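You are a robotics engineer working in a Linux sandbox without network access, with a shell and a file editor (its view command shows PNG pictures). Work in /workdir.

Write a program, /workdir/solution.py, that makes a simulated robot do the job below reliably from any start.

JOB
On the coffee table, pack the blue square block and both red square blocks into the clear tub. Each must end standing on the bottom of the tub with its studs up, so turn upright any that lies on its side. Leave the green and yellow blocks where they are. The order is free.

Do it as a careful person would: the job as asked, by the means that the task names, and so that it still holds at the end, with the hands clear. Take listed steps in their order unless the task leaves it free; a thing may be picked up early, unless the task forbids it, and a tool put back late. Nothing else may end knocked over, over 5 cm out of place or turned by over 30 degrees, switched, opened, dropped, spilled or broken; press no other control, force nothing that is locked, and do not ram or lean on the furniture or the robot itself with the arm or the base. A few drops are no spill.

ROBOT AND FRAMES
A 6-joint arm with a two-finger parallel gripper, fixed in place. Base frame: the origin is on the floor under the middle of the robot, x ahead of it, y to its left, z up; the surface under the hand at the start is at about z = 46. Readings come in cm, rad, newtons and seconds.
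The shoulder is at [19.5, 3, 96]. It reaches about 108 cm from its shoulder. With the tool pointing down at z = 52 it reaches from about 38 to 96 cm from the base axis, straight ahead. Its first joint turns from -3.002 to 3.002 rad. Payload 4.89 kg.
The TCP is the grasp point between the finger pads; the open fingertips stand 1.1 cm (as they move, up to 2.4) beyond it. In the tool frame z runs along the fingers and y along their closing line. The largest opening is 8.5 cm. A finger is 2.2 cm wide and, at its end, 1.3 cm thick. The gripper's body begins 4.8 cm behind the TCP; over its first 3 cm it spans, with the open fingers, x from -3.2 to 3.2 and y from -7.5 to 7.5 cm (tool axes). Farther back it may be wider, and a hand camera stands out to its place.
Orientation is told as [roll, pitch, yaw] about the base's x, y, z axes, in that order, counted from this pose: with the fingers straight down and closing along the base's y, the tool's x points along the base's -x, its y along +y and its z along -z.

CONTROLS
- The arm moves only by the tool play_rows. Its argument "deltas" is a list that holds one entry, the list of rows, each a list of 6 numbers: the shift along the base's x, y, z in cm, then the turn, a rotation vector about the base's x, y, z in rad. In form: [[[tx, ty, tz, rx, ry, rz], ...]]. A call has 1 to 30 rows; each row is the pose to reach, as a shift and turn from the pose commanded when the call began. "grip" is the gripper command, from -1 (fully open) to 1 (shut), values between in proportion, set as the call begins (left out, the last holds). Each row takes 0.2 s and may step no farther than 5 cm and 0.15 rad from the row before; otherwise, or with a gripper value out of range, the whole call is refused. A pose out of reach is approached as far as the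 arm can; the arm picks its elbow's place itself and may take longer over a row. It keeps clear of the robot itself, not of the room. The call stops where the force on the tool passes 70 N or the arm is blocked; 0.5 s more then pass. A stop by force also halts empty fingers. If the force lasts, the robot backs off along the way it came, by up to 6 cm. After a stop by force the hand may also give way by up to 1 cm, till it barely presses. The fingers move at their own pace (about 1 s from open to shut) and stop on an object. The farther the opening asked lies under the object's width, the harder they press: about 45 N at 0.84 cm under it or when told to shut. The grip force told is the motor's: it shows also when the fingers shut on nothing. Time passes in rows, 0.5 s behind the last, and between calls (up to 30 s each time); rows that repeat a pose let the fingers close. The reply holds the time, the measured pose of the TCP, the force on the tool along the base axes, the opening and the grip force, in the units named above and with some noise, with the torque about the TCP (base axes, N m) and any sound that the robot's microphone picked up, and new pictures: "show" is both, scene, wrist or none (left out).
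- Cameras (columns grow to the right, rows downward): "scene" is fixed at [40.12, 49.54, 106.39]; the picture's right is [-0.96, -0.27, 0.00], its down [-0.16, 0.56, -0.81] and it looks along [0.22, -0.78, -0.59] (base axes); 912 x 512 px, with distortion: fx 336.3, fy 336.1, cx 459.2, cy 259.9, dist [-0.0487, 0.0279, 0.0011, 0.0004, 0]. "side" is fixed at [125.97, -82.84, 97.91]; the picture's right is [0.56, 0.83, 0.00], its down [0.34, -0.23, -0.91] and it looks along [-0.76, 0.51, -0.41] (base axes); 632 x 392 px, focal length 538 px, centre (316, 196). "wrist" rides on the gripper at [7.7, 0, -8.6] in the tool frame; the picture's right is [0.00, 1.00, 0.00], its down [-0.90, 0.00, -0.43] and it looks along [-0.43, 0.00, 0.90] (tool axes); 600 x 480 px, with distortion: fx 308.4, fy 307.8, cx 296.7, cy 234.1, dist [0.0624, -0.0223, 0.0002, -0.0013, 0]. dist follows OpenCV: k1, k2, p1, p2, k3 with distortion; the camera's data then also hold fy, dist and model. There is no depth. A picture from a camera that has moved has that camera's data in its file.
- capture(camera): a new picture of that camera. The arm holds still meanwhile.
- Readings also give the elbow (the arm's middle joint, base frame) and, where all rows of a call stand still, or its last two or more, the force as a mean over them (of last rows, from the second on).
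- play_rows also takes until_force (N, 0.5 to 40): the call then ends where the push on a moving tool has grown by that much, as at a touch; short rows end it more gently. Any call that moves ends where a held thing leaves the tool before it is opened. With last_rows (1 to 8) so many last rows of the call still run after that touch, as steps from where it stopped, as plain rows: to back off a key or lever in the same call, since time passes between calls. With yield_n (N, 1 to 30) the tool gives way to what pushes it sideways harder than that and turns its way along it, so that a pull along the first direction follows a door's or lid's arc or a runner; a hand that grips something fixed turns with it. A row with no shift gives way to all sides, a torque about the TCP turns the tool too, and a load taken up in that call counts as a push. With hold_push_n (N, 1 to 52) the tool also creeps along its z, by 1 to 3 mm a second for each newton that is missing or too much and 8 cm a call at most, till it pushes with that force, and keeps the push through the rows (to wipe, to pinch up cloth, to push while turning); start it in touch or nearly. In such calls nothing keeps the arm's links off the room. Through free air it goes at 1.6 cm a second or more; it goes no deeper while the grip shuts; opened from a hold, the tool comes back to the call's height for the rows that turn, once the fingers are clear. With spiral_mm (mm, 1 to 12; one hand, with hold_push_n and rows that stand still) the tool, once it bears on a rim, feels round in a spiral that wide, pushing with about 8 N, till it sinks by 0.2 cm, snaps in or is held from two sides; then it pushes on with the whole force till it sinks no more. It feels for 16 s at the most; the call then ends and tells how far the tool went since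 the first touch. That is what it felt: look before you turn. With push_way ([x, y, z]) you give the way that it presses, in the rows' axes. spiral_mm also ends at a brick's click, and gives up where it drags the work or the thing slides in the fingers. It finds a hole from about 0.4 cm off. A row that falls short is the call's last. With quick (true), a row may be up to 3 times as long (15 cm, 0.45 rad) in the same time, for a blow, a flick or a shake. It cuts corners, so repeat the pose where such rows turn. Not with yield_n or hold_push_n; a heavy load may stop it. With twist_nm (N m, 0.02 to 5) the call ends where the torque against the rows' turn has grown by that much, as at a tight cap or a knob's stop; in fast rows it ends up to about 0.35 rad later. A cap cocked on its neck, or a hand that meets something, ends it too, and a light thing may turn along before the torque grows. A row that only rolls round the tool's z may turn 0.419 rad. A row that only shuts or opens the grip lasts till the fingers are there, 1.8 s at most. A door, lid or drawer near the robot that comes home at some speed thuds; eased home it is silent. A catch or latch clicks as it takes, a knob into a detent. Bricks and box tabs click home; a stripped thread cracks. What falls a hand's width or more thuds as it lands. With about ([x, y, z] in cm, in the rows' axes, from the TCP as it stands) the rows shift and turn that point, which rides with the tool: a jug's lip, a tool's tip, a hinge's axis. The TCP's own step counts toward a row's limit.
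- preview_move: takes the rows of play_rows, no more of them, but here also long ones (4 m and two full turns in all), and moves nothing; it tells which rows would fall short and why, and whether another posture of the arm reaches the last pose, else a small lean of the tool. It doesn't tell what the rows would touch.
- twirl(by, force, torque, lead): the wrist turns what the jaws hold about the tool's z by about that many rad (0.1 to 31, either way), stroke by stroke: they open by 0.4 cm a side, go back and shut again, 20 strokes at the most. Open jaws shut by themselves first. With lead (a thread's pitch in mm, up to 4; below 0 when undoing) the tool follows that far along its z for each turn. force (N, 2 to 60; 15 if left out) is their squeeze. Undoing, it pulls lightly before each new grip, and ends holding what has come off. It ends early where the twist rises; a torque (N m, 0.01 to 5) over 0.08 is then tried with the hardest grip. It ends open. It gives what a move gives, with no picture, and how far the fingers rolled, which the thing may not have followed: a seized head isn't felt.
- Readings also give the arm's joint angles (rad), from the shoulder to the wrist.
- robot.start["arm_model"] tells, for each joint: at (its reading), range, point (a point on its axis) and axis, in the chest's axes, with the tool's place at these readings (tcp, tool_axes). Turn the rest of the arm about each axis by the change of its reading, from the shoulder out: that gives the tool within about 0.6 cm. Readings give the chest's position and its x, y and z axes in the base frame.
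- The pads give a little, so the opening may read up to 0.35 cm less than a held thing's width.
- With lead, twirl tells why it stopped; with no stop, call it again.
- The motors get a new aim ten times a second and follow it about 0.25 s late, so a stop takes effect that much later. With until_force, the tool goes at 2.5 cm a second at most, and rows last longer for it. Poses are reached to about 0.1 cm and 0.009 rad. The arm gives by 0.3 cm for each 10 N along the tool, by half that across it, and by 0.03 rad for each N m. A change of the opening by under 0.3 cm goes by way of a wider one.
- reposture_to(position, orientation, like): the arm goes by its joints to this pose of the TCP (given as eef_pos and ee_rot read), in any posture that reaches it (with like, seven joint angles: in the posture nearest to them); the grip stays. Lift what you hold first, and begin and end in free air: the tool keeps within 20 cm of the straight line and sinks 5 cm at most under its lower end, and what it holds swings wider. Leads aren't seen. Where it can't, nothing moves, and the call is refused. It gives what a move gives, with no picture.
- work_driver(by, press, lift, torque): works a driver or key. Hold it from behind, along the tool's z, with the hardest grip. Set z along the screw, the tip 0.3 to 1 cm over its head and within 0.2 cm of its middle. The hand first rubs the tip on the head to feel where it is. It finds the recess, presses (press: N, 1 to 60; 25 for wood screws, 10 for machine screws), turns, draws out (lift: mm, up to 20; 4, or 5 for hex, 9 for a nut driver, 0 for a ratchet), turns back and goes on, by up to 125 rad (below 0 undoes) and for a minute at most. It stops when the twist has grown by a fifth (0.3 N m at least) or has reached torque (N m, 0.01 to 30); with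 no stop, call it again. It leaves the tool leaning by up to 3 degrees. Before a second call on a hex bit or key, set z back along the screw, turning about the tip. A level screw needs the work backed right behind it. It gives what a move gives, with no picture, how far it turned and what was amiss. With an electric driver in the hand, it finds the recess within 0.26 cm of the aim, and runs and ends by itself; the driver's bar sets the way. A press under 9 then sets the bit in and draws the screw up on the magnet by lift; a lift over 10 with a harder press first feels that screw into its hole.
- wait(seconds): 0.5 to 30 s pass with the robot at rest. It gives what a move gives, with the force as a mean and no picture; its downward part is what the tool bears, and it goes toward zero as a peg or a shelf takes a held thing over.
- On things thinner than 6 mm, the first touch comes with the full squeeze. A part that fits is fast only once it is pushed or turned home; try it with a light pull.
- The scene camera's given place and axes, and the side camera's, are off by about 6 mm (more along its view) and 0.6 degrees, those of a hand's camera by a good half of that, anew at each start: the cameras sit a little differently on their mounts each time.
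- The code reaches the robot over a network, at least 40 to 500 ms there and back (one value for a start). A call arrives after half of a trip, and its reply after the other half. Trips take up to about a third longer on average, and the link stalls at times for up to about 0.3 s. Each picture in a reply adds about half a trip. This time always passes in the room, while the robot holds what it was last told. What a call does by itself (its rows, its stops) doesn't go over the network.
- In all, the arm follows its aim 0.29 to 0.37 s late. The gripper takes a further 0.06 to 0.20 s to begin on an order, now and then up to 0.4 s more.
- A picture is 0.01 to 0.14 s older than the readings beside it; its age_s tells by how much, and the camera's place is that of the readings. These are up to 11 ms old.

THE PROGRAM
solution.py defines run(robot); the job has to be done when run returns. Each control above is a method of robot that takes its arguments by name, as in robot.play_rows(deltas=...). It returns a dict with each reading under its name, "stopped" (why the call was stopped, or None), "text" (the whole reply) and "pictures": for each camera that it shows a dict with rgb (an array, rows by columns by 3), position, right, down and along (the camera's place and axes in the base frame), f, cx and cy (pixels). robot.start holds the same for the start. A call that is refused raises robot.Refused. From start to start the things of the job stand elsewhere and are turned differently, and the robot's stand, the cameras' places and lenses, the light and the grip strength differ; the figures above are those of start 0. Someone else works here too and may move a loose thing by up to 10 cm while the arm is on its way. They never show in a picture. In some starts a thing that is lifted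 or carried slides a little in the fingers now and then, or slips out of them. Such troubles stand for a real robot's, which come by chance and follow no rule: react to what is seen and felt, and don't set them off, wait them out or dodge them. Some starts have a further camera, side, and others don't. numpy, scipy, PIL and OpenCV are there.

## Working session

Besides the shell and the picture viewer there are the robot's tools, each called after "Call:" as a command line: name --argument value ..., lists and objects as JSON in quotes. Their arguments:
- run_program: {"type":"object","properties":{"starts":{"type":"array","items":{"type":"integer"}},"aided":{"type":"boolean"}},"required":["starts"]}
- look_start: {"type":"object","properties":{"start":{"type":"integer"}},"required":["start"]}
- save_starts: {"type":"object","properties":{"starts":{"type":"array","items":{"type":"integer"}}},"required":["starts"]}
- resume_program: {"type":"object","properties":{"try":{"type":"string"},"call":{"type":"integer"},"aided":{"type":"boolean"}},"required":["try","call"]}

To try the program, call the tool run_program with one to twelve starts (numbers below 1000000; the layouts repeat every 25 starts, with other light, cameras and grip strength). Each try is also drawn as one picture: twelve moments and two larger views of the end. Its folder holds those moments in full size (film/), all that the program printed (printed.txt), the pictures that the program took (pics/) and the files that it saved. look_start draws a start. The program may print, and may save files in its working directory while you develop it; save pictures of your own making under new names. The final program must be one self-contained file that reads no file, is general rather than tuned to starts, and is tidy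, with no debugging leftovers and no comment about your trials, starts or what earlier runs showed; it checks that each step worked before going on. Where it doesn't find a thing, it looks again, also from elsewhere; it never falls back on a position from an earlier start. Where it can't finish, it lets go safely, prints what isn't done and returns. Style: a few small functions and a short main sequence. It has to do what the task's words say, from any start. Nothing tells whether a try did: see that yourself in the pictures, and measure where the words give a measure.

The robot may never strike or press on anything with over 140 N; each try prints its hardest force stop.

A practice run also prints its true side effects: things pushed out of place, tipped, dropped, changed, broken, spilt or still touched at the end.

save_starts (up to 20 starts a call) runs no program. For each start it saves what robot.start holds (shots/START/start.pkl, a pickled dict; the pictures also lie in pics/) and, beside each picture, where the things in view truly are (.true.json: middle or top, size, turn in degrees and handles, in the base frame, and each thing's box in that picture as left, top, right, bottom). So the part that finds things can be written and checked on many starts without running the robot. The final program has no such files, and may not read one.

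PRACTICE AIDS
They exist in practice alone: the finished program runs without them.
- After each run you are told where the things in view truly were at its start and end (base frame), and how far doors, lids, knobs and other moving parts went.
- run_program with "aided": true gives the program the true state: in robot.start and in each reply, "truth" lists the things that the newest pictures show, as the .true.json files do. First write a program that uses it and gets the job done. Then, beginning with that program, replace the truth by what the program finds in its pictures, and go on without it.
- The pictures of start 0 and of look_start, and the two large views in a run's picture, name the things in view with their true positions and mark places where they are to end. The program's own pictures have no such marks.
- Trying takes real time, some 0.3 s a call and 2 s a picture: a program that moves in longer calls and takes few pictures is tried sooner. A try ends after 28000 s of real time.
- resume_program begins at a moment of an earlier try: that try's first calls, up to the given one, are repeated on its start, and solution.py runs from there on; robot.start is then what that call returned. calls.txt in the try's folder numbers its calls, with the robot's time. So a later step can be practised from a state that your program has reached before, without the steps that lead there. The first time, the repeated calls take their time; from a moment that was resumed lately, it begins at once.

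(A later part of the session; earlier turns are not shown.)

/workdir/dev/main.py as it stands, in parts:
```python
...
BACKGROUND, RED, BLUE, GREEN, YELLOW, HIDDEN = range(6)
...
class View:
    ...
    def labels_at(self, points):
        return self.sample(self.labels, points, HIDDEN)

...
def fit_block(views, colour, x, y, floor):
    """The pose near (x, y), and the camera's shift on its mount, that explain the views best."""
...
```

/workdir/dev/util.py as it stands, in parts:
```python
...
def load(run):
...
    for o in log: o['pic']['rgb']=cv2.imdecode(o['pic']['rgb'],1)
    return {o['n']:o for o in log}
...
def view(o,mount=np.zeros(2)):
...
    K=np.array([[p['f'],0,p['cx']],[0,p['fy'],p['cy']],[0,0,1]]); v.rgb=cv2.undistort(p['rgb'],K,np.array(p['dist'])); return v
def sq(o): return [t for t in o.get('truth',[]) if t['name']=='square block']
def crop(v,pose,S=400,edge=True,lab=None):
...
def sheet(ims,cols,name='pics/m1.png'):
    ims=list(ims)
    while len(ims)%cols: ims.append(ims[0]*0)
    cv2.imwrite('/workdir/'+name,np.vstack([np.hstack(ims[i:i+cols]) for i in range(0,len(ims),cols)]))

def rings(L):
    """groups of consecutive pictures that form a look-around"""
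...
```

```bash
cd /workdir && cat dev/main.py
```

```text
"""Pack the blue and the two red square blocks into the clear tub, studs up.

The hand camera finds the tub and the blocks by fitting their known shapes to views from
several sides. A lying block is gripped with the hand leaning one way and set down with the
hand leaning the other way, which stands it up. Where reach or room forbids that, it is first
laid in the tub and turned there. Lengths are in cm; poses are 4x4 matrices in the base frame.
"""
from collections import namedtuple
from itertools import product

import cv2
import numpy as np
from scipy.optimize import minimize
from scipy.spatial.transform import Rotation

X, Y, Z = np.eye(3)
TABLE, TUB_FLOOR, TRAVEL = 46.0, 46.4, 70.0
BACKGROUND, RED, BLUE, GREEN, YELLOW, HIDDEN = range(6)
WANTED = {BLUE: 1, RED: 2}
NAMES = {BLUE: "blue", RED: "red"}
OPEN, SHUT = -1, 1
ROUNDS = 16

# A block's frame lies in its middle, with z towards the studs.
HALF = np.array([3.3, 3.3, 2.9])
BODY_TOP = 1.1
# The tub's pale outlines (rim, edge of the floor, rib): half width, half length, corner, height.
TUB_LINES = [(21.0, 27.0, 3.5, 59.7), (18.1, 24.0, 2.0, 46.6), (13.1, 18.0, 3.0, 46.6)]
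# Boxes round the open hand in the tool frame: fingers, knuckles, palm, body, camera, plug.
HAND = np.array([[(-1.1, -5.55, -2.7), (1.1, 5.55, 1.5)], [(-2.0, -7.7, -10.3), (2.0, 7.7, -2.9)],
                 [(-3.2, -3.9, -8.0), (3.2, 3.9, -4.8)], [(-3.9, -3.9, -16.0), (3.9, 3.9, -8.0)],
                 [(3.5, -2.2, -13.3), (9.5, 2.2, -8.9)], [(-5.9, -2.0, -12.8), (-3.5, 2.0, -8.8)]])
LINK_RADIUS = 5.0
FINGERS_DOWN = np.diag([-1.0, 1.0, -1.0])

debug = print  # DEBUG
Block = namedtuple("Block", "colour pose match shift")


class Setback(Exception):
    """A step did not work out; the scene has to be looked at afresh."""


# ---------------------------------------------------------------- geometry

def turn(axis, angle):
    return cv2.Rodrigues(np.asarray(axis, float) * angle)[0]


def make_pose(axes, place):
    pose = np.eye(4)
    pose[:3, :3], pose[:3, 3] = axes, place
    return pose


def at_height(pose, z):
    return make_pose(pose[:3, :3], (*pose[:2, 3], z))


def to_world(pose, points):
    return points @ pose[:3, :3].T + pose[:3, 3]


def to_local(pose, points):
    return (points - pose[:3, 3]) @ pose[:3, :3]


def gap(a, b):
    """Distance and angle between two poses."""
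    cosine = (np.trace(a[:3, :3].T @ b[:3, :3]) - 1) / 2
    return np.linalg.norm(a[:3, 3] - b[:3, 3]), np.arccos(np.clip(cosine, -1, 1))


def grid(*axes):
    return np.stack(np.meshgrid(*axes, indexing="ij"), -1)


def corners(low, high):
    return np.array(list(product(*zip(low, high))))


def box_distance(points, low, high):
    """Least distance from a box to the points; negative where one lies inside."""
    out = np.maximum(low - points, points - high)
    return (np.linalg.norm(np.maximum(out, 0), axis=1) + np.minimum(out.max(1), 0)).min()


def outline(half_x, half_y, corner, z):
    """Points about 1 cm apart along a rounded rectangle."""
    angle = np.linspace(0, 2 * np.pi, 41) + 1e-6
    rays = np.c_[np.cos(angle), np.sin(angle)]
    ring = corner * rays + np.sign(rays) * (half_x - corner, half_y - corner)
    length = np.r_[0, np.cumsum(np.linalg.norm(np.diff(ring, axis=0), axis=1))]
    along = np.arange(0, length[-1])
    return np.c_[np.interp(along, length, ring[:, 0]), np.interp(along, length, ring[:, 1]),
                 np.full(len(along), z)]


def block_parts():
    """The convex parts of a square block as it shows: its body and four studs."""
    angle = (np.arange(12) + 0.5) * np.pi / 6
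    stud = np.vstack([np.c_[r * np.cos(angle), r * np.sin(angle), np.full(12, z)]
                      for r, z in ((1.45, BODY_TOP), (1.45, 2.5), (1.1, 2.85))])
    body = np.resize(corners((-3.2, -3.2, -2.87), (3.2, 3.2, BODY_TOP)), stud.shape)
    return np.array([body] + [stud + (x, y, 0) for x, y in product((-1.62, 1.62), repeat=2)])


def gripper_parts(width):
    """Convex parts that cover the gripper in the hand camera's picture."""
    inner = width / 2 - 0.3
    finger = corners((-1.4, inner, -4), (1.4, inner + 2.1, 2.4 - width / 9))
    knuckle = np.array([(x, y, z) for x in (-2.2, 2.2)
                        for y, z in ((inner - 0.3, -2.6), (8, -2.6), (8, -10), (0.5, -8))])
    palm = corners((-1.8, -4, -8), (1.8, 4, -4.5))
    return [finger, knuckle, finger * (1, -1, 1), knuckle * (1, -1, 1), palm]


PARTS = block_parts()
OUTLINES = [outline(*line) for line in TUB_LINES]


def resting(up, x, y, yaw, floor):
    """Pose of a block that rests with its own axis `up` pointing up."""
    across = np.roll(up, 1)
    axes = turn(Z, yaw) @ np.array([across, np.cross(up, across), up])
    return make_pose(axes, (x, y, floor + HALF @ np.abs(up)))


def upper_axis(pose):
    """The block's own axis that points most nearly up."""
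    k = np.argmax(np.abs(pose[2, :3]))
    return np.eye(3)[k] * np.sign(pose[2, k])


def turns_left(up):
    """Quarter turns that it takes to bring the studs up."""
    return int(round(1 - up[2]))


# ---------------------------------------------------------------- the arm

class Arm:
    """Kinematics and straight moves of the six-joint arm."""

    def __init__(self, robot):
        self.robot, self.reading = robot, robot.start
        self.mount = np.zeros(2)  # the hand camera's shift to its right and down
        model = robot.start["arm_model"]
        points, pitch_axis = np.array(model["point"]), np.array(model["axis"][1])
        tcp, fingers = np.array(model["tcp"]), np.array(model["tool_axes"][2])
        self.base = points[0] + robot.start["chest position"]
        self.upper, self.fore = (np.linalg.norm(np.cross(points[b] - points[a], pitch_axis))
                                 for a, b in ((1, 3), (3, 4)))
        self.offset = (points[5] - points[0]) @ pitch_axis
        self.hand = (tcp - points[5]) @ fingers
        self.link = np.linalg.norm(tcp - self.hand * fingers - points[5])
        self.limits = np.delete(model["range"], 2, 0) + (0.08, -0.08)
        self.limits[2, 0] += 0.12

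    @property
    def pose(self):
        axes = Rotation.from_euler("xyz", self.reading["ee_rot"]).as_matrix() @ FINGERS_DOWN
        return make_pose(axes, self.reading["eef_pos"])

    def bearing(self, point):
        return np.arctan2(point[1] - self.base[1], point[0] - self.base[0])

    def solve(self, pose):
        """Joint angles for a pose and the arm's outer links as segments; None out of reach."""
        fingers = pose[:3, 2]
        wrist = pose[:3, 3] - self.hand * fingers
        radius = np.hypot(*(wrist - self.base)[:2])
        if radius < 2 * self.offset:
            return None
        q1 = self.bearing(wrist) - np.arcsin(self.offset / radius)
        ahead, left = np.array([np.cos(q1), np.sin(q1), 0]), np.array([-np.sin(q1), np.cos(q1), 0])
        pitch = np.arctan2(-fingers @ ahead, -fingers[2])
        link = ahead * np.cos(pitch) - Z * np.sin(pitch)
        knee = wrist - self.link * link
        out, rise = (knee - self.base) @ ahead, knee[2] - self.base[2]
        bend = (out**2 + rise**2 - self.upper**2 - self.fore**2) / (2 * self.upper * self.fore)
        if abs(bend) > 1:
            return None
        q3 = np.arccos(bend)
        q2 = np.arctan2(out, rise) - np.arctan2(self.fore * np.sin(q3), self.upper + self.fore * bend)
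        q6 = np.arctan2(pose[:3, 1] @ link, -pose[:3, 0] @ link)
        joints = np.array([q1, q2, q3, q2 + q3 - pitch, np.arccos(fingers @ left), q6])
        elbow = self.base + self.upper * (ahead * np.sin(q2) + Z * np.cos(q2))
        forearm = knee - self.offset * left
        return joints, [(wrist - 3 * fingers, wrist + 9 * fingers), (knee - 3 * link, wrist),
                        (forearm - 2 * left, knee), (elbow, forearm)]

    def reaches(self, pose):
        found = self.solve(pose)
        return found is not None and np.all(np.clip(found[0], *self.limits.T) == found[0])

    @staticmethod
    def axes_at(q):
        return (turn(Z, q[0]) @ turn(Y, q[1] + q[2] - q[3]) @ turn(X, np.pi / 2 - q[4])
                @ turn(Z, -q[5]) @ FINGERS_DOWN)

    def line(self, start, goal, step):
        """Poses along a straight line, the hand turning the way its joints allow."""
        ends = [self.solve(start), self.solve(goal)]
        if None in ends:
            raise Setback("a move is out of reach")
        first, change = ends[0][0], ends[1][0] - ends[0][0]

        def poses(count):
            return [make_pose(self.axes_at(first + t * change),
                              start[:3, 3] + t * (goal[:3, 3] - start[:3, 3]))
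                    for t in np.linspace(0, 1, count + 1)]

        coarse = poses(10)
        sizes = np.max([gap(a, b) for a, b in zip(coarse, coarse[1:])], axis=0)
        return poses(int(10 * max(sizes / (step, 0.13))) + 1)[1:]

    @staticmethod
    def rows(start, poses):
        """Poses as rows from `start`; a turn carries on past half a circle without a jump."""
        rows = [np.zeros(6)]
        for pose in poses:
            short = Rotation.from_matrix(pose[:3, :3] @ start[:3, :3].T).as_rotvec() + 1e-9
            long = short * (1 - 2 * np.pi / np.linalg.norm(short))
            swing = min(short, long, key=lambda v: np.linalg.norm(v - rows[-1][3:]))
            rows.append(np.r_[pose[:3, 3] - start[:3, 3], swing])
        return [np.array(rows[1:]).tolist()]

    def can_follow(self, *goals):
        """Whether the arm can pass through these poses in turn, clear of itself."""
        if not all(map(self.reaches, goals)):
            return False
        stops = [self.pose, *goals]
        path = [p for a, b in zip(stops, stops[1:]) for p in self.line(a, b, 4.0)]
        if any(self.solve(p) is None for p in path):
            return False
        samples = path[::-(len(path) // 30 + 1)][::-1]
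        return "would fall short" not in self.robot.preview_move(deltas=self.rows(self.pose, samples))

    def move(self, goal, step=4.0, show="none", **options):
        """Go to a pose and come to rest there; returns why the move was stopped, if it was."""
        start = self.pose
        path = self.line(start, goal, step) + [goal] * 2
        while path:
            part, path = path[:22], path[22:]
            self.reading = self.robot.play_rows(deltas=self.rows(start, part),
                                                show="none" if path else show, **options)
            if self.reading["stopped"]:
                return self.reading["stopped"]
            start = part[-1]
        return None

    def go(self, goal, step=4.0, **options):
        """A move through free air, which nothing should stop."""
        stopped = self.move(goal, step, **options)
        if stopped or gap(self.pose, goal)[0] > 1.5:
            raise Setback(f"a move ended early ({stopped})")

    def rise(self):
        if self.pose[2, 3] < TRAVEL - 1:
            self.go(at_height(self.pose, TRAVEL), step=2.5)

    def grip(self, command):
        self.reading = self.robot.play_rows(deltas=[[[0.0] * 6] * 4], grip=command)
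        return self.reading["width"]

    def holding(self):
        self.reading = self.robot.wait(seconds=1.0)
        return self.reading["width"] > 1.5 and self.reading["grip_force"] > 5

    def view(self):
        return View(self.reading["pictures"]["wrist"], self.pose, self.reading["width"], self.mount)

    def look(self, goal, **options):
        self.go(goal, show="wrist", **options)
        return self.view()


# ---------------------------------------------------------------- seeing

class View:
    """A picture of the hand camera, with every pixel classed by its colour."""

    def __init__(self, picture, tool, width, mount):
        lens = np.array([[picture["f"], 0, picture["cx"]],
                         [0, picture.get("fy", picture["f"]), picture["cy"]], [0, 0, 1]])
        self.axes = np.array([picture[k] for k in ("right", "down", "along")], float)
        self.place = picture["position"] + mount @ self.axes[:2]
        self.matrix, self.focal = lens @ self.axes, picture["f"]
        dist = np.array(picture.get("dist", np.zeros(5)), float)
        rgb = cv2.GaussianBlur(cv2.undistort(picture["rgb"], lens, dist), (0, 0), 0.7).astype(np.float32)
        valid = cv2.undistort(np.full(rgb.shape[:2], 255, np.uint8), lens, dist) > 250
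        self.labels = np.where(valid, BACKGROUND, HIDDEN).astype(np.uint8)
        for part in gripper_parts(width):
            self.draw(self.labels, self.pixels(to_world(tool, part)), HIDDEN)
        self.open = self.labels == BACKGROUND
        self.lines = self.pale_lines(rgb.min(2)) * self.open
        self.class_colours(rgb)

    @staticmethod
    def pale_lines(pale):
        ground = cv2.morphologyEx(pale, cv2.MORPH_OPEN, np.ones((19, 19)))
        return np.clip((pale - ground - 8) / (0.3 * ground + 15), 0, 1)

    def class_colours(self, rgb):
        red, green, blue = cv2.split(rgb)
        hue, saturation, value = cv2.split(cv2.cvtColor(rgb, cv2.COLOR_RGB2HSV))
        vivid = saturation * value > 12
        masks = {RED: vivid & ((hue < 15) | (hue > 335)) & (saturation > 0.25),
                 GREEN: vivid & (hue > 80) & (hue < 170) & (saturation > 0.4),
                 YELLOW: vivid & (hue > 43) & (hue < 65) & (saturation > 0.58),
                 BLUE: (blue > 1.1 * green + 2) & (blue > 0.8 * red)}
        glare = (rgb.min(2) > 170) | ((blue > 0.98 * green) & (blue > 90))
        self.labels[glare | (value < 14)] = HIDDEN
        for colour, mask in masks.items():
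            mask = cv2.morphologyEx(mask.astype(np.uint8), cv2.MORPH_OPEN, np.ones((3, 3)))
            contours, nesting = cv2.findContours(mask, cv2.RETR_CCOMP, cv2.CHAIN_APPROX_SIMPLE)
            for k, contour in enumerate(contours):
                if nesting[0, k, 3] >= 0 and cv2.contourArea(contour) < 400:
                    cv2.drawContours(mask, contours, k, 1, -1)
            self.labels[mask > 0] = colour

    def pixels(self, points):
        rays = (points - self.place) @ self.matrix.T
        return np.clip(rays[..., :2] / np.maximum(rays[..., 2:], 0.1), -3000, 3000)

    @staticmethod
    def draw(image, pixels, value):
        """Fill the hull of the points, drawn in by the half pixel that filling adds."""
        spokes = pixels - pixels.mean(0)
        pixels = pixels - 0.6 * spokes / (np.hypot(*spokes.T)[:, None] + 1e-6)
        cv2.fillConvexPoly(image, cv2.convexHull(np.round(pixels * 16).astype(np.int32)), value, shift=4)

    def sample(self, image, points, outside):
        u, v = np.moveaxis(np.round(self.pixels(points)).astype(int), -1, 0)
        rows, columns = image.shape
        inside = (u >= 0) & (u < columns) & (v >= 0) & (v < rows)
        return np.where(inside, image[v.clip(0, rows - 1), u.clip(0, columns - 1)], outside)

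    def labels_at(self, points):
        return self.sample(self.labels, points, HIDDEN)

    def cover(self, pose, shift=(0, 0)):
        """The area of each class within a block's outline, with the camera shifted on its mount."""
< truncated lines 346-447 >
...um() for v in views)
    debug("   tub", place[:2].round(2), round(np.degrees(place[2]), 1), round(value), seen, known is not None and round(rate(known)))  # DEBUG
    if seen < 200 or value < 0.28 * seen or (known is not None and rate(known) > 0.7 * value):
        return known
    return placed(place)


def find_clutter(views, centre):
    """Points of the space near `centre` that green and yellow things may fill."""
    span = np.arange(-24, 24.1, 0.6)
    points = grid(centre[0] + span, centre[1] + span, np.arange(TABLE + 1, TABLE + 11.1))
    labels = np.array([view.labels_at(points) for view in views])
    shown = np.maximum((labels == GREEN).sum(0), (labels == YELLOW).sum(0))
    filled = (shown >= 2) & (labels != BACKGROUND).all(0) & (shown >= (labels != HIDDEN).sum(0) - 1)
    filled &= np.cumsum(filled, 2) >= np.arange(points.shape[2]) - 1
    return points[filled]


class Scene:
    """What is known of the tub and the wanted blocks."""

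    def __init__(self):
        self.tub, self.blocks = None, []

    def in_tub(self, points):
        inside = np.abs(to_local(self.tub, points))[..., :2] < TUB_LINES[1][:2]
        return inside.all(-1)

    def floor(self, point):
        return TUB_FLOOR if self.tub is not None and self.in_tub(point) else TABLE

    def packed(self, block):
        return self.in_tub(block.pose[:3, 3]) and block.pose[2, 2] > 0.99

    def update(self, views, centre, radius):
        """Replace what is known within `radius` of `centre` by what the views show."""
        self.tub = find_tub(views, self.tub)
        span = np.arange(-radius, radius + 0.1)
        cells = grid(span, span, [0]).reshape(-1, 3)
        cells = cells[np.linalg.norm(cells, axis=1) <= radius] + (*centre[:2], 0)
        blocks = []
        for colour, count in WANTED.items():
            fits = [fit_block(views, colour, *site[:2], self.floor(site))
                    for site, _ in zip(block_sites(views, colour, cells), range(count + 3))]
            fresh = sorted((b for b in fits if b.match > 0.75), key=lambda b: -b.match)
            older = [b for b in self.blocks
                     if b.colour == colour and np.linalg.norm(b.pose[:2, 3] - centre[:2]) > radius]
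            kept = []
            for block in fresh + older:
                if all(gap(block.pose, other.pose)[0] > 4.5 for other in kept):
                    kept.append(block)
            blocks += kept[:count]
        self.blocks = blocks

    def forget(self, block):
        self.blocks = [b for b in self.blocks if b is not block]

    def obstacles(self, but=None):
        """Points on the tub's walls and on all wanted blocks but one."""
        rim, foot = np.array(TUB_LINES[:2]) + [(0.7, 0.7, 0, 0.6), (0, 0, 0, 0)]
        rings = [outline(*(foot + t * (rim - foot - (1.5, 1.5, 0, 0))))[::2] for t in np.linspace(0, 1, 6)]
        rings += [outline(*rim[:3], z)[::2] for z in np.linspace(foot[3], rim[3], 4)]
        solid = grid(*(np.linspace(-h, h, 5) for h in HALF)).reshape(-1, 3)
        return np.vstack([to_world(self.tub, np.vstack(rings))]
                         + [to_world(b.pose, solid) for b in self.blocks if b is not but])


def viewpoint(target, heading, height, slant):
    """Hand pose whose camera faces along `heading` and sees the target `slant` off the vertical."""
    axes = turn(Z, heading) @ turn(Y, np.radians(12) - slant) @ FINGERS_DOWN
    camera = target + height * (Z - np.tan(slant) * turn(Z, heading) @ X)
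    return make_pose(axes, camera - axes @ (7.7, 0, -8.6))


def look_around(arm, target, height):
    """Views of a place from four sides, as slanted as the arm's reach allows."""
    arm.rise()
    sides = np.radians([-135, -45, 45, 135]) * (1 if arm.reading["joint angles"][-1] > 0 else -1)
    views = []
    for side in sides:
        options = (viewpoint(target, arm.bearing(target) - 0.2 + side, height, np.radians(slant))
                   for slant in (34, 26, 18, 10, 2, -6))
        pose = next((p for p in options if arm.can_follow(p)), None)
        if pose is not None:
            views.append(arm.look(pose))
    if len(views) < 2:
        raise Setback("a place cannot be seen from two sides")
    return views


def survey(arm, scene, attempt):
    """Look over all that the arm can reach, from other places at each attempt."""
    arm.rise()
    arm.go(at_height(arm.pose, max(arm.pose[2, 3], 85)))
    shift = (0, 14, -14)[attempt % 3]
    stations = [(70, bearing) for bearing in (-48, -16, 16, 48)] + [(44, bearing) for bearing in (40, -5, -50)]
    views = []
    for radius, bearing in stations:
        axes = turn(Z, np.radians(bearing + shift))
        pose = make_pose(axes @ FINGERS_DOWN, (*(arm.base + radius * axes @ X)[:2], 100))
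        if arm.can_follow(pose):
            views.append(arm.look(pose))
    scene.update(views, arm.base, 105)


# ---------------------------------------------------------------- planning

def clearance(arm, tool, obstacles):
    """Room round the open hand and the arm at this pose, all the way up from it."""
    if not (arm.reaches(tool) and arm.reaches(at_height(tool, TRAVEL))):
        return -np.inf
    lowest = [tool[2, 3] + np.minimum(low * tool[2, :3], high * tool[2, :3]).sum() - TUB_FLOOR
              for low, high in HAND]
    if lowest[0] < 0.1:
        return -np.inf
    local = to_local(tool, obstacles)
    local = local[np.argsort(np.linalg.norm(local + 7 * Z, axis=1))[:1500]]
    room = lowest[1:] + [box_distance(local, low, high) for low, high in HAND]
    tall = obstacles[obstacles[:, 2] > TABLE + 5]
    for a, b in arm.solve(tool)[1]:
        along = np.clip((tall - a) @ (b - a) / ((b - a) @ (b - a)), 0, 1)
        room.append(np.linalg.norm(tall - a - np.outer(along, b - a), axis=1).min() - LINK_RADIUS)
        room.append(min(a[2], b[2]) - TABLE - LINK_RADIUS)
    return min(room)


def grips(up, leans=(0, 15, 30, 38, 45, 52)):
    """Hand poses in a block's frame, each with the block's axis to set upward when placing."""
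    level = [s * axis for axis in (X, Y, Z) if axis @ up == 0 for s in (1, -1)]
    for toward, lean, side in product(level, np.radians(leans), (1, -1)):
        if lean == 0 and side < 0:
            continue
        closing = side * np.cross(up, toward)
        back = np.cos(lean) * up + np.sin(lean) * toward
        middle = np.zeros(3) if closing[2] else (BODY_TOP - HALF[2]) / 2 * Z
        depth = max((PARTS[0] @ back).max() - 2.55, (np.vstack(PARTS) @ back).max() - 3.15)
        place = middle + back * max(depth - middle @ back, 0.3)
        grip = make_pose(np.c_[np.cross(back, closing), closing, -back], place)
        yield grip, up
        if lean >= np.radians(30) and turns_left(toward) < turns_left(up):
            yield grip, toward


def can_turn(arm, pose, obstacles):
    """Whether a block at this pose leaves room for a grip that turns it."""
    up = upper_axis(pose)
    return any(clearance(arm, pose @ grip, obstacles) > 2
               for grip, goal in grips(up, (45,)) if turns_left(goal) < turns_left(up))


def placings(arm, scene, grip, up, obstacles, start):
    """Block poses in the tub that this grip can reach with room to spare, best first."""
    final, joints = turns_left(up) == 0, arm.solve(start)[0]
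    rated = []
    for u, v, yaw in product((-9, 0, 9), (-15, -7.5, 0, 7.5, 15), np.radians(np.arange(0, 360, 22.5))):
        pose = scene.tub @ resting(up, u, v, yaw, TUB_FLOOR)
        room = clearance(arm, pose @ grip, obstacles)
        if room > 0.8:
            room = min(room, 4) + min(box_distance(to_local(pose, obstacles), -HALF, HALF) - 5, 0)
            effort = np.abs(arm.solve(pose @ grip)[0] - joints).max()
            rated.append((room - 0.3 * effort + (0.05 if final else -0.1) * np.hypot(u, v), pose))
    rated.sort(key=lambda option: -option[0])
    return (pose for value, pose in rated if value > -2 and (final or can_turn(arm, pose, obstacles)))


def over_tub(arm, scene, tool):
    """The pose above the tub's middle that keeps the hand's attitude to the arm."""
    swing = turn(Z, arm.bearing(scene.tub[:3, 3]) - arm.bearing(tool[:3, 3]))
    return make_pose(swing @ tool[:3, :3], (*scene.tub[:2, 3], TRAVEL))


def choose_grip(arm, scene, block, clutter):
    """The grip with the most room that brings the block nearest to standing in the tub."""
    fixed = scene.obstacles(but=block)
    obstacles = np.vstack([fixed, clutter])
    rated = []
    for grip, up in grips(upper_axis(block.pose)):
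        tool = block.pose @ grip
        room = clearance(arm, tool, obstacles)
        lean = max(np.arccos(-tool[2, 2]), np.arccos(-grip[:3, 2] @ up))
        awkward = 0.3 * lean + 0.3 * abs(grip[2, 1]) + 0.6 * max(-tool[2, 0], 0)
        if room > -1:
            rated.append((min(room, 1.8) - 0.9 * turns_left(up) - awkward
                          - 0.03 * abs(arm.solve(tool)[0][5]), grip, up, room))
    for value, grip, up, room in sorted(rated, key=lambda option: -option[0]):
        tool = block.pose @ grip
        hover, carry = at_height(tool, TRAVEL), over_tub(arm, scene, tool)
        if (arm.can_follow(hover, tool, hover, carry)
                and next(placings(arm, scene, grip, up, fixed, carry), None) is not None):
            debug("   grip", round(value, 2), "room", round(room, 2), "up", up, "lean", round(np.degrees(np.arccos(-tool[2, 2]))), "axial", grip[2, 1], "cam", round(tool[2, 0], 2), [(round(float(r[0]), 1), turns_left(r[2]), round(float(r[3]), 1)) for r in sorted(rated, key=lambda o: -o[0])[:8]])  # DEBUG
            return grip, up
    raise Setback(f"no grip reaches the {NAMES[block.colour]} block")


# ---------------------------------------------------------------- handling

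def pick(arm, block, grip):
    """Grip the block, after a last look just above it, and lift it."""
    tool = block.pose @ grip
    arm.go(at_height(tool, TRAVEL))
    view = arm.look(at_height(tool, tool[2, 3] + 8), step=1.0, until_force=8)
    debug("   last look", round(match([view], block.colour, block.pose), 3))  # DEBUG
    if match([view], block.colour, block.pose) < 0.8:
        raise Setback("the block is no longer where it was")
    arm.go(tool, step=0.5, until_force=5)
    width = arm.grip(SHUT)
    debug("   width", width, arm.reading["ft_force"], arm.reading["grip_force"])  # DEBUG
    if abs(width - 2 * HALF @ np.abs(grip[:3, 1])) > 0.7:
        raise Setback("the fingers did not close on the block's sides")
    arm.go(at_height(tool, tool[2, 3] + 2), step=0.7)
    arm.rise()


def held_grip(arm, view, colour, grip):
    """The grip as the view shows it now, since the block may slide between the fingers."""
    tool, held = arm.pose, np.linalg.inv(grip)

    def slid(p):
        return make_pose(turn(Y, p[3]) @ held[:3, :3], held[:3, 3] + p[:3])

    score = agreement([view], colour, tool[:3, 3])
    slide, _ = refine(lambda p: score(tool @ slid(p)), np.zeros(4), (0.5, 0.3, 0.5, 0.15))
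    debug("   held", slide.round(2), round(match([view], colour, tool @ slid(slide)), 3), arm.reading["width"])  # DEBUG
    if arm.reading["width"] < 2 or match([view], colour, tool @ slid(slide)) < 0.7:
        raise Setback("the block has left the fingers")
    return grip


def set_down(arm, colour, grip, goal):
    """Lower the held block by touch and let go; False if something is in the way."""
    tool = goal @ grip
    arm.go(at_height(tool, TRAVEL), step=3.0)
    stopped = arm.move(at_height(tool, tool[2, 3] + 3), step=1.0, until_force=8, show="wrist")
    if not stopped:
        tool = goal @ held_grip(arm, arm.view(), colour, grip)
        stopped = arm.move(at_height(tool, tool[2, 3] - 1), step=0.25, until_force=3)
    debug("   touch", bool(stopped), round(arm.pose[2, 3] - tool[2, 3], 2), arm.reading["ft_force"])  # DEBUG
    if not arm.holding():
        raise Setback("the block has left the fingers")
    if arm.pose[2, 3] > tool[2, 3] + 2.5:
        arm.rise()
        return False
    arm.grip(OPEN)
    arm.go(at_height(arm.pose, arm.pose[2, 3] + 5), step=1.0)
    return True


def place(arm, scene, block, grip, up):
    """Carry the held block over the tub, turn it and set it down; failing that, put it back."""
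    blocked = []
    for _ in range(3):
        view = arm.look(over_tub(arm, scene, arm.pose), step=3.0)
        scene.tub = find_tub([view], scene.tub)
        grip = held_grip(arm, view, block.colour, grip)
        options = placings(arm, scene, grip, up, np.vstack([scene.obstacles(), *blocked]), arm.pose)
        goal = next((p for p in options if arm.can_follow(at_height(p @ grip, TRAVEL), p @ grip)), None)
        if goal is None:
            break
        debug("   goal", goal[:3, 3].round(1), goal[:3, 2].round(2), round(clearance(arm, goal @ grip, scene.obstacles()), 1))  # DEBUG
        if set_down(arm, block.colour, grip, goal):
            return goal
        blocked.append(to_world(goal, np.vstack(PARTS)))
    set_down(arm, block.colour, grip, block.pose)
    raise Setback("there was no room in the tub")


def advance(arm, scene, block):
    """Bring one block a step nearer to standing in the tub."""
    site = block.pose[:3, 3]
    views = look_around(arm, site, 32)
    scene.update(views, site, 16)
    block = next((b for b in scene.blocks if np.linalg.norm(b.pose[:3, 3] - site) < 4), None)
    if block is None or scene.packed(block):
        return
    grip, up = choose_grip(arm, scene, block, find_clutter(views, site))
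    pick(arm, block, grip)
    scene.forget(block)
    goal = place(arm, scene, block, grip, up)
    view = arm.look(at_height(arm.pose, arm.pose[2, 3] + 3))
    debug("   placed", round(match([view], block.colour, goal), 3))  # DEBUG
    scene.blocks.append(block._replace(pose=goal))


def all_packed(arm, scene):
    """Look into the tub from all sides to see whether the job is done."""
    middle = scene.tub[:3, 3] + TUB_FLOOR * Z
    scene.update(look_around(arm, middle, 42), middle, 28)
    return sum(map(scene.packed, scene.blocks)) == sum(WANTED.values())


def let_go(arm):
    arm.grip(OPEN)
    arm.move(at_height(arm.pose, max(arm.pose[2, 3], TRAVEL)), step=2.0)


def run(robot):
    arm, scene = Arm(robot), Scene()
    total, surveys = sum(WANTED.values()), 0
    for _ in range(ROUNDS):
        try:
            if scene.tub is None or len(scene.blocks) < total:
                surveys += 1
                survey(arm, scene, surveys - 1)
            if scene.tub is None:
                continue
            todo = [b for b in scene.blocks if not scene.packed(b)]
            if todo:
                advance(arm, scene, min(todo, key=lambda b: (not scene.in_tub(b.pose[:3, 3]), -b.pose[2, 2])))
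            elif len(scene.blocks) == total and all_packed(arm, scene):
                print("All three blocks stand in the tub, studs up.")
                return
        except Setback as setback:
            print("Looking again:", setback)
            let_go(arm)
    print("Not done")
```

```bash
cd /workdir && cat dev/wrap.py dev/mk.sh dev/util.py dev/t5.py; ls runs; nproc
```

```text
# ======== development wrapper (logging only)
import pickle as _pk, time as _time
_run = run
class _Log:
    def __init__(s, r): s.r, s.start, s.Refused, s.log, s.prev, s.n = r, r.start, r.Refused, [], {}, 0
    def __getattr__(s, name):
        f = getattr(s.r, name)
        def g(**k):
            out = f(**k)
            if name != "preview_move": s.n += 1
            if out.get("stopped"): print(f"      [{s.n}] stopped:", out["stopped"][:60 if "as much as was asked" in out["stopped"] else 300], out.get("width"), out.get("eef_pos"), out.get("ft_force"))
            extra = [l for l in out["text"].split("\n") if any(w in l for w in ("sound", "heard", "thud", "short"))]
            if extra and name != "preview_move": print(f"      [{s.n}]", extra)
            if name == "preview_move" and "would fall short" in out: print("      preview:", out["text"][:150])
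            if out.get("pictures"):
                o = {a: b for a, b in out.items() if a != "pictures"}
                p = dict(out["pictures"]["wrist"]); p["rgb"] = cv2.imencode(".png", p["rgb"])[1]
                o["pic"] = p; o["n"] = s.n; s.log.append(o)
            return out
        return g
def run(robot):
    r = _Log(robot); t0 = _time.time()
    global held_grip, pick
    _hg, _pick = held_grip, pick
    def near(arm, p):
        ts = [t for t in arm.reading.get("truth", []) if t["name"] == "square block"]
        return min(ts, key=lambda t: np.linalg.norm(np.array(t["centre"]) - p)) if ts else None
    def hg(arm, view, colour, grip):
        e = arm.pose @ np.linalg.inv(grip); t = near(arm, e[:3, 3])
        if t: print(f"      [{r.n}] true slide", ((np.array(t["centre"]) - e[:3, 3]) @ arm.pose[:3, :3]).round(2), "tilt", t["tilt"], "expected", round(np.degrees(np.arccos(np.clip(e[2, 2], -1, 1)))))
        return _hg(arm, view, colour, grip)
    def pk(arm, block, *a):
        t = near(arm, block.pose[:3, 3])
        if t:
            k = 1 if abs(block.pose[2, 1]) < .5 else 0
            yaw = np.degrees(np.arctan2(block.pose[1, k], block.pose[0, k]))
            print(f"      [{r.n}] fit error", (block.pose[:3, 3] - t["centre"]).round(2), round((yaw - t["yaw"] + 45) % 90 - 45, 1), "tilt", t["tilt"])
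        return _pick(arm, block, *a)
    held_grip, pick = hg, pk
    try: _run(r)
    finally:
        held_grip, pick = _hg, _pick
        _pk.dump(r.log, open("log.pkl", "wb")); print("real", round(_time.time() - t0), "cpu", round(_time.process_time()))
#!/bin/bash
cd /workdir
if [ "$1" = final ]; then grep -v '# DEBUG$' dev/main.py > solution.py; else cat dev/main.py dev/wrap.py > solution.py; fi
python3 -m py_compile solution.py
import sys,pickle,time,glob; sys.path.insert(0,'/workdir/dev')
from main import *
import main
def load(run):
    log=pickle.load(open((glob.glob(f'/workdir/runs/{run}/log.pkl')+glob.glob(f'/workdir/runs/{run}*/log.pkl'))[0],'rb'))
    for o in log: o['pic']['rgb']=cv2.imdecode(o['pic']['rgb'],1)
    return {o['n']:o for o in log}
def tool_of(o): return make_pose(Rotation.from_euler("xyz", o["ee_rot"]).as_matrix() @ FINGERS_DOWN,o['eef_pos'])
def view(o,mount=np.zeros(2)):
    v=View(o['pic'],tool_of(o),o['width'],mount); p=o['pic']
    K=np.array([[p['f'],0,p['cx']],[0,p['fy'],p['cy']],[0,0,1]]); v.rgb=cv2.undistort(p['rgb'],K,np.array(p['dist'])); return v
def sq(o): return [t for t in o.get('truth',[]) if t['name']=='square block']
def crop(v,pose,S=400,edge=True,lab=None):
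    px=v.pixels(to_world(pose,np.vstack(main.PARTS))); c=(px.max(0)+px.min(0))/2; r=(px.max(0)-px.min(0)).max()*.62
    k=S/(2*r); M=np.array([[k,0,S/2-k*c[0]],[0,k,S/2-k*c[1]]])
    im=cv2.warpAffine(v.rgb[...,::-1].copy(),M,(S,S),flags=cv2.INTER_CUBIC)
    if edge:
        m=np.zeros((S,S),'u1')
        for part in main.PARTS: View.draw(m,(v.pixels(to_world(pose,part))-c)*k+S/2,1)
        cv2.drawContours(im,cv2.findContours(m,cv2.RETR_LIST,cv2.CHAIN_APPROX_NONE)[0],-1,(0,255,0),1)
    if lab is not None:
        m=cv2.warpAffine((v.labels==lab).astype('u1')*255,M,(S,S))>127
        cv2.drawContours(im,cv2.findContours(m.astype('u1'),cv2.RETR_LIST,cv2.CHAIN_APPROX_NONE)[0],-1,(255,255,0),1)
    return im
def sheet(ims,cols,name='pics/m1.png'):
    ims=list(ims)
    while len(ims)%cols: ims.append(ims[0]*0)
    cv2.imwrite('/workdir/'+name,np.vstack([np.hstack(ims[i:i+cols]) for i in range(0,len(ims),cols)]))

def rings(L):
    """groups of consecutive pictures that form a look-around"""
    ns=sorted(L); out=[]; cur=[]
    for n in ns:
        o=L[n]; ok=o['width']>8 and 71<o['eef_pos'][2]<99
        if cur and (not ok or n!=cur[-1]+1 or len(cur)==4): out.append(cur); cur=[]
        if ok: cur.append(n)
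    if cur: out.append(cur)
    return [g for g in out if len(g)>=3]
RUNS=['003','004_start1','004_start4','004_start5','004_start8','004_start9','004_start11']
from util import *
import io
last=[]
main.debug=lambda *a: last.append(a)
for r in (sys.argv[1:] or RUNS):
    L=load(r); rows=[]; t0=time.time()
    for g in rings(L):
        V=[view(L[n]) for n in g]
        for t in sq(L[g[-1]]):
            c=np.array(t['centre']); lab=[int(v.labels_at(c)) for v in V]
            if not any(np.allclose(c,u['centre'],atol=.2) for u in sq(L[g[0]])): continue
            for col in (RED,BLUE):
                if lab.count(col)==len(V):
                    b=fit_block(V,col,c[0]+.5,c[1]-.5,t['foot_top_z'][0]); a=last[-1]
                    k = 1 if abs(b.pose[2, 1]) < .5 else 0
                    yaw = np.degrees(np.arctan2(b.pose[1, k], b.pose[0, k]))
                    rows.append((abs(np.degrees(np.arccos(b.pose[2,2]))-t['tilt'])>10,np.linalg.norm(b.pose[:2,3]-c[:2]),abs((yaw-t['yaw']+45)%90-45),b.match,a[7],a[9],*b.shift))
    R=np.array(rows,float)
    print(r,len(R),'wrong',R[:,0].sum(),'err',R[:,1].max().round(2),'yaw',R[:,2].max().round(1),'match',R[:,3].min().round(3),np.median(R[:,3]).round(3),'margin',R[:,4].min(),np.median(R[:,4]),'free',R[:,5].max(),'shift',R[:,6:].mean(0).round(2),R[:,6:].std(0).round(2),'s/fit',round((time.time()-t0)/len(R),1))
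002_start0
003_start0
004_start1
004_start11
004_start4
004_start5
004_start8
004_start9
2
```

```bash
cd /workdir && sed -n 340,452p dev/main.py; wc dev/main.py; ls runs/004_start4 runs/004_start4/pics | head -30
```

```text
    def labels_at(self, points):
        return self.sample(self.labels, points, HIDDEN)

    def cover(self, pose, shift=(0, 0)):
        """The area of each class within a block's outline, with the camera shifted on its mount."""
        parts = self.pixels(to_world(pose, PARTS) - shift @ self.axes[:2])
        low, high = (np.maximum(edge, 0).astype(int) for edge in (parts.min((0, 1)), parts.max((0, 1)) + 2))
        window = self.labels[low[1]:high[1], low[0]:high[0]]
        mask = np.zeros(window.shape, np.uint8)
        if mask.size:
            for part in parts:
                self.draw(mask, part - low, 1)
        return np.bincount(window[mask > 0], minlength=HIDDEN + 1)


def refine(score, start, steps):
    """Climb from `start` to the nearest peak of `score`."""
    start, steps = np.array(start, float), np.array(steps, float)
    simplex = np.vstack([np.zeros(len(steps)), np.eye(len(steps))])
    best = minimize(lambda d: -score(start + d * steps), simplex[0], method="Nelder-Mead",
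                    options={"initial_simplex": simplex, "xatol": 0.05, "fatol": np.inf})
    return start + best.x * steps, -best.fun


def agreement(views, colour, near, hidden=0.0):
    """A score for block poses: the area that has the block's colour less the area that hasn't."""
    scales = [((near - v.place) @ v.axes[2] / v.focal) ** 2 / len(views) for v in views]

    def score(pose, shift=(0, 0)):
        areas = sum(scale * view.cover(pose, shift) for scale, view in zip(scales, views))
        return areas[colour] - areas[BACKGROUND] - hidden * areas[HIDDEN] - 2 * np.dot(shift, shift)
    return score


def match(views, colour, pose, shift=(0, 0)):
    """The share of the block's visible outline that has its colour."""
    counts = sum(view.cover(pose, shift) for view in views)
    return counts[colour] / (counts[colour] + counts[BACKGROUND] + 50)


def moved(pose, shift, swing):
    """A pose shifted, and turned about its own middle."""
    return make_pose(turn(swing, 1) @ pose[:3, :3], pose[:3, 3] + shift)


def fit_block(views, colour, x, y, floor):
    """The pose near (x, y), and the camera's shift on its mount, that explain the views best."""
    near = np.array([x, y, floor + 3])
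    views = [view for view in views if view.labels_at(near) != HIDDEN] or views
    score = agreement(views, colour, near)
    (x, y, *shift), _ = refine(lambda p: score(resting(Z, *p[:2], 0, floor), p[2:]),
                               (x, y, 0, 0), (1, 1, 0.3, 0.3))
    fits = []
    for up, count in ((Z, 6), (-Z, 6), (X, 24)):
        def rate(p):
            return score(resting(up, *p[:3], floor), p[3:])
        starts = [np.array([x, y, k * np.pi / 12, *shift]) for k in range(count)]
        for first in range(0, count, 6):
            best, value = refine(rate, max(starts[first:first + 6], key=rate), (0.4, 0.4, 0.15, 0.2, 0.2))
            fits.append((value, resting(up, *best[:3], floor), best[3:]))
    value, pose, shift = max(fits, key=lambda fit: fit[0])
    change, propped = refine(lambda p: score(moved(pose, p[:3], p[3:]), shift), np.zeros(6), [0.5] * 3 + [0.25] * 3)
    if propped > value + 2.5 and np.hypot(*change[3:5]) + 0.2 * change[2] > 0.2:
        pose = moved(pose, change[:3], change[3:])
    debug("   fit", NAMES[colour], pose[:3, 3].round(2), pose[:3, 2].round(2), round(match(views, colour, pose, shift), 3), shift.round(2), "margin", round(value - sorted(f[0] for f in fits if f[1][:3, 2] @ max(fits, key=lambda f: f[0])[1][:3, 2] < 0.8)[-1], 1), "free", round(propped - value, 1), change[2:5].round(2))  # DEBUG
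    return Block(colour, pose, match(views, colour, pose, shift), shift)


def block_sites(views, colour, cells):
    """Places among the cells where the views agree on a block of this colour, best first."""
    core = corners((-1.5, -1.5, TABLE + 1.5), (1.5, 1.5, TABLE + 4.3))
    labels = np.array([view.labels_at(cells[:, None] + core) for view in views])
    hits, misses = (labels == colour).mean(2), (labels == BACKGROUND).mean(2)
    votes = hits.sum(0) - 2 * misses.sum(0)
    votes[((hits > 0.6).sum(0) < 2) | (misses.max(0) > 0.5)] = 0
    while votes.max() > 1:
        close = np.linalg.norm(cells - cells[votes.argmax()], axis=1)
        yield cells[(close < 3) & (votes >= votes.max() - 0.2)].mean(0)
        votes[close < 5.5] = 0


def find_tub(views, known):
    """The tub's pose by its pale outlines; a known pose is kept unless another fits better."""
    xs, ys = np.arange(-10.0, 131), np.arange(-110.0, 111)
    maps = []
    for line in OUTLINES:
        points = grid(xs, ys, line[:1, 2])[:, :, 0]
        maps.append(sum(v.sample(cv2.dilate(v.lines, np.ones((7, 7))), points, 0) for v in views))
    best = (-1, None)
    for yaw in np.radians(np.arange(0, 180, 3)):
        total = 0
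        for line, evidence in zip(OUTLINES, maps):
            stencil = np.zeros((71, 71), np.float32)
            stencil[tuple(np.round(line @ turn(Z, yaw).T + 35).astype(int).T[:2])] = 1
            total = total + cv2.filter2D(evidence.astype(np.float32), -1, stencil, borderType=cv2.BORDER_CONSTANT)
        i, j = np.unravel_index(total.argmax(), total.shape)
        best = max(best, (total[i, j], (xs[i], ys[j], yaw)))
    points, soft = np.vstack(OUTLINES), [cv2.GaussianBlur(v.lines, (0, 0), 2.5) for v in views]

    def placed(p):
        return make_pose(turn(Z, p[2]), (p[0], p[1], 0))

    def rate(pose):
        return sum(v.sample(image, to_world(pose, points), 0).sum() for v, image in zip(views, soft))

    place, value = refine(lambda p: rate(placed(p)), best[1], (0.7, 0.7, 0.03))
    seen = sum((v.labels_at(to_world(placed(place), points)) == BACKGROUND).sum() for v in views)
    debug("   tub", place[:2].round(2), round(np.degrees(place[2]), 1), round(value), seen, known is not None and round(rate(known)))  # DEBUG
    if seen < 200 or value < 0.28 * seen or (known is not None and rate(known) > 0.7 * value):
        return known
    return placed(place)


  760  4429 35418 dev/main.py
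runs/004_start4:
calls.txt
film
film.png
log.pkl
pics
printed.txt
solution.py

runs/004_start4/pics:
000_scene.json
000_scene.png
000_side.json
000_side.png
000_wrist.json
000_wrist.png
003_wrist.json
003_wrist.png
006_wrist.json
006_wrist.png
008_wrist.json
008_wrist.png
011_wrist.json
011_wrist.png
013_wrist.json
013_wrist.png
016_wrist.json
016_wrist.png
018_wrist.json
018_wrist.png
```

```bash
cd /workdir/dev && cat > t6.py <<'EOF'
from util import *
main.debug=lambda *a: print(*a)
L=load(sys.argv[1]); ims=[]
for g in rings(L)[:6]:
    V=[view(L[n]) for n in g]
    for t in sq(L[g[-1]]):
        c=np.array(t['centre']); lab=[int(v.labels_at(c)) for v in V]
        for col in (RED,BLUE):
            if lab.count(col)==len(V) and len(ims)<16:
                print(g,c,t['tilt'])
                b=fit_block(V,col,c[0]+.5,c[1]-.5,t['foot_top_z'][0])
                V2=[view(L[n],b.shift) for n in g]
                ims+=[crop(v,b.pose,300,lab=col) for v in V2][:4]
sheet(ims,4)
EOF
python3 t6.py 004_start9
```

```text
[10, 11, 12, 13] [ 50.3 -14.4  48.9] 0
   fit red [ 50.28 -14.48  48.9 ] [0. 0. 1.] 0.995 [-0.01 -0.04] margin 1.0 free 0.3 [0.22 0.01 0.04]
[31, 32, 33, 34] [ 74.1 -13.   49.3] 90
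   fit blue [ 74.08 -13.11  49.3 ] [ 0.47 -0.88  0.  ] 0.994 [-0.03 -0.1 ] margin 3.8 free 0.1 [ 0.04 -0.01 -0.  ]
[50, 51, 52, 53] [ 86.4 -32.   49.3] 90
   fit red [ 86.25 -32.02  49.3 ] [-0.35 -0.94  0.  ] 0.993 [-0.06 -0.13] margin 3.9 free 0.1 [ 0.02 -0.    0.  ]
[69, 70, 71, 72] [ 33.8 -42.6  49.3] 0
   fit blue [ 33.68 -42.64  49.3 ] [0. 0. 1.] 0.994 [-0.05 -0.1 ] margin 1.6 free 0.1 [ 0.04 -0.01  0.01]
```

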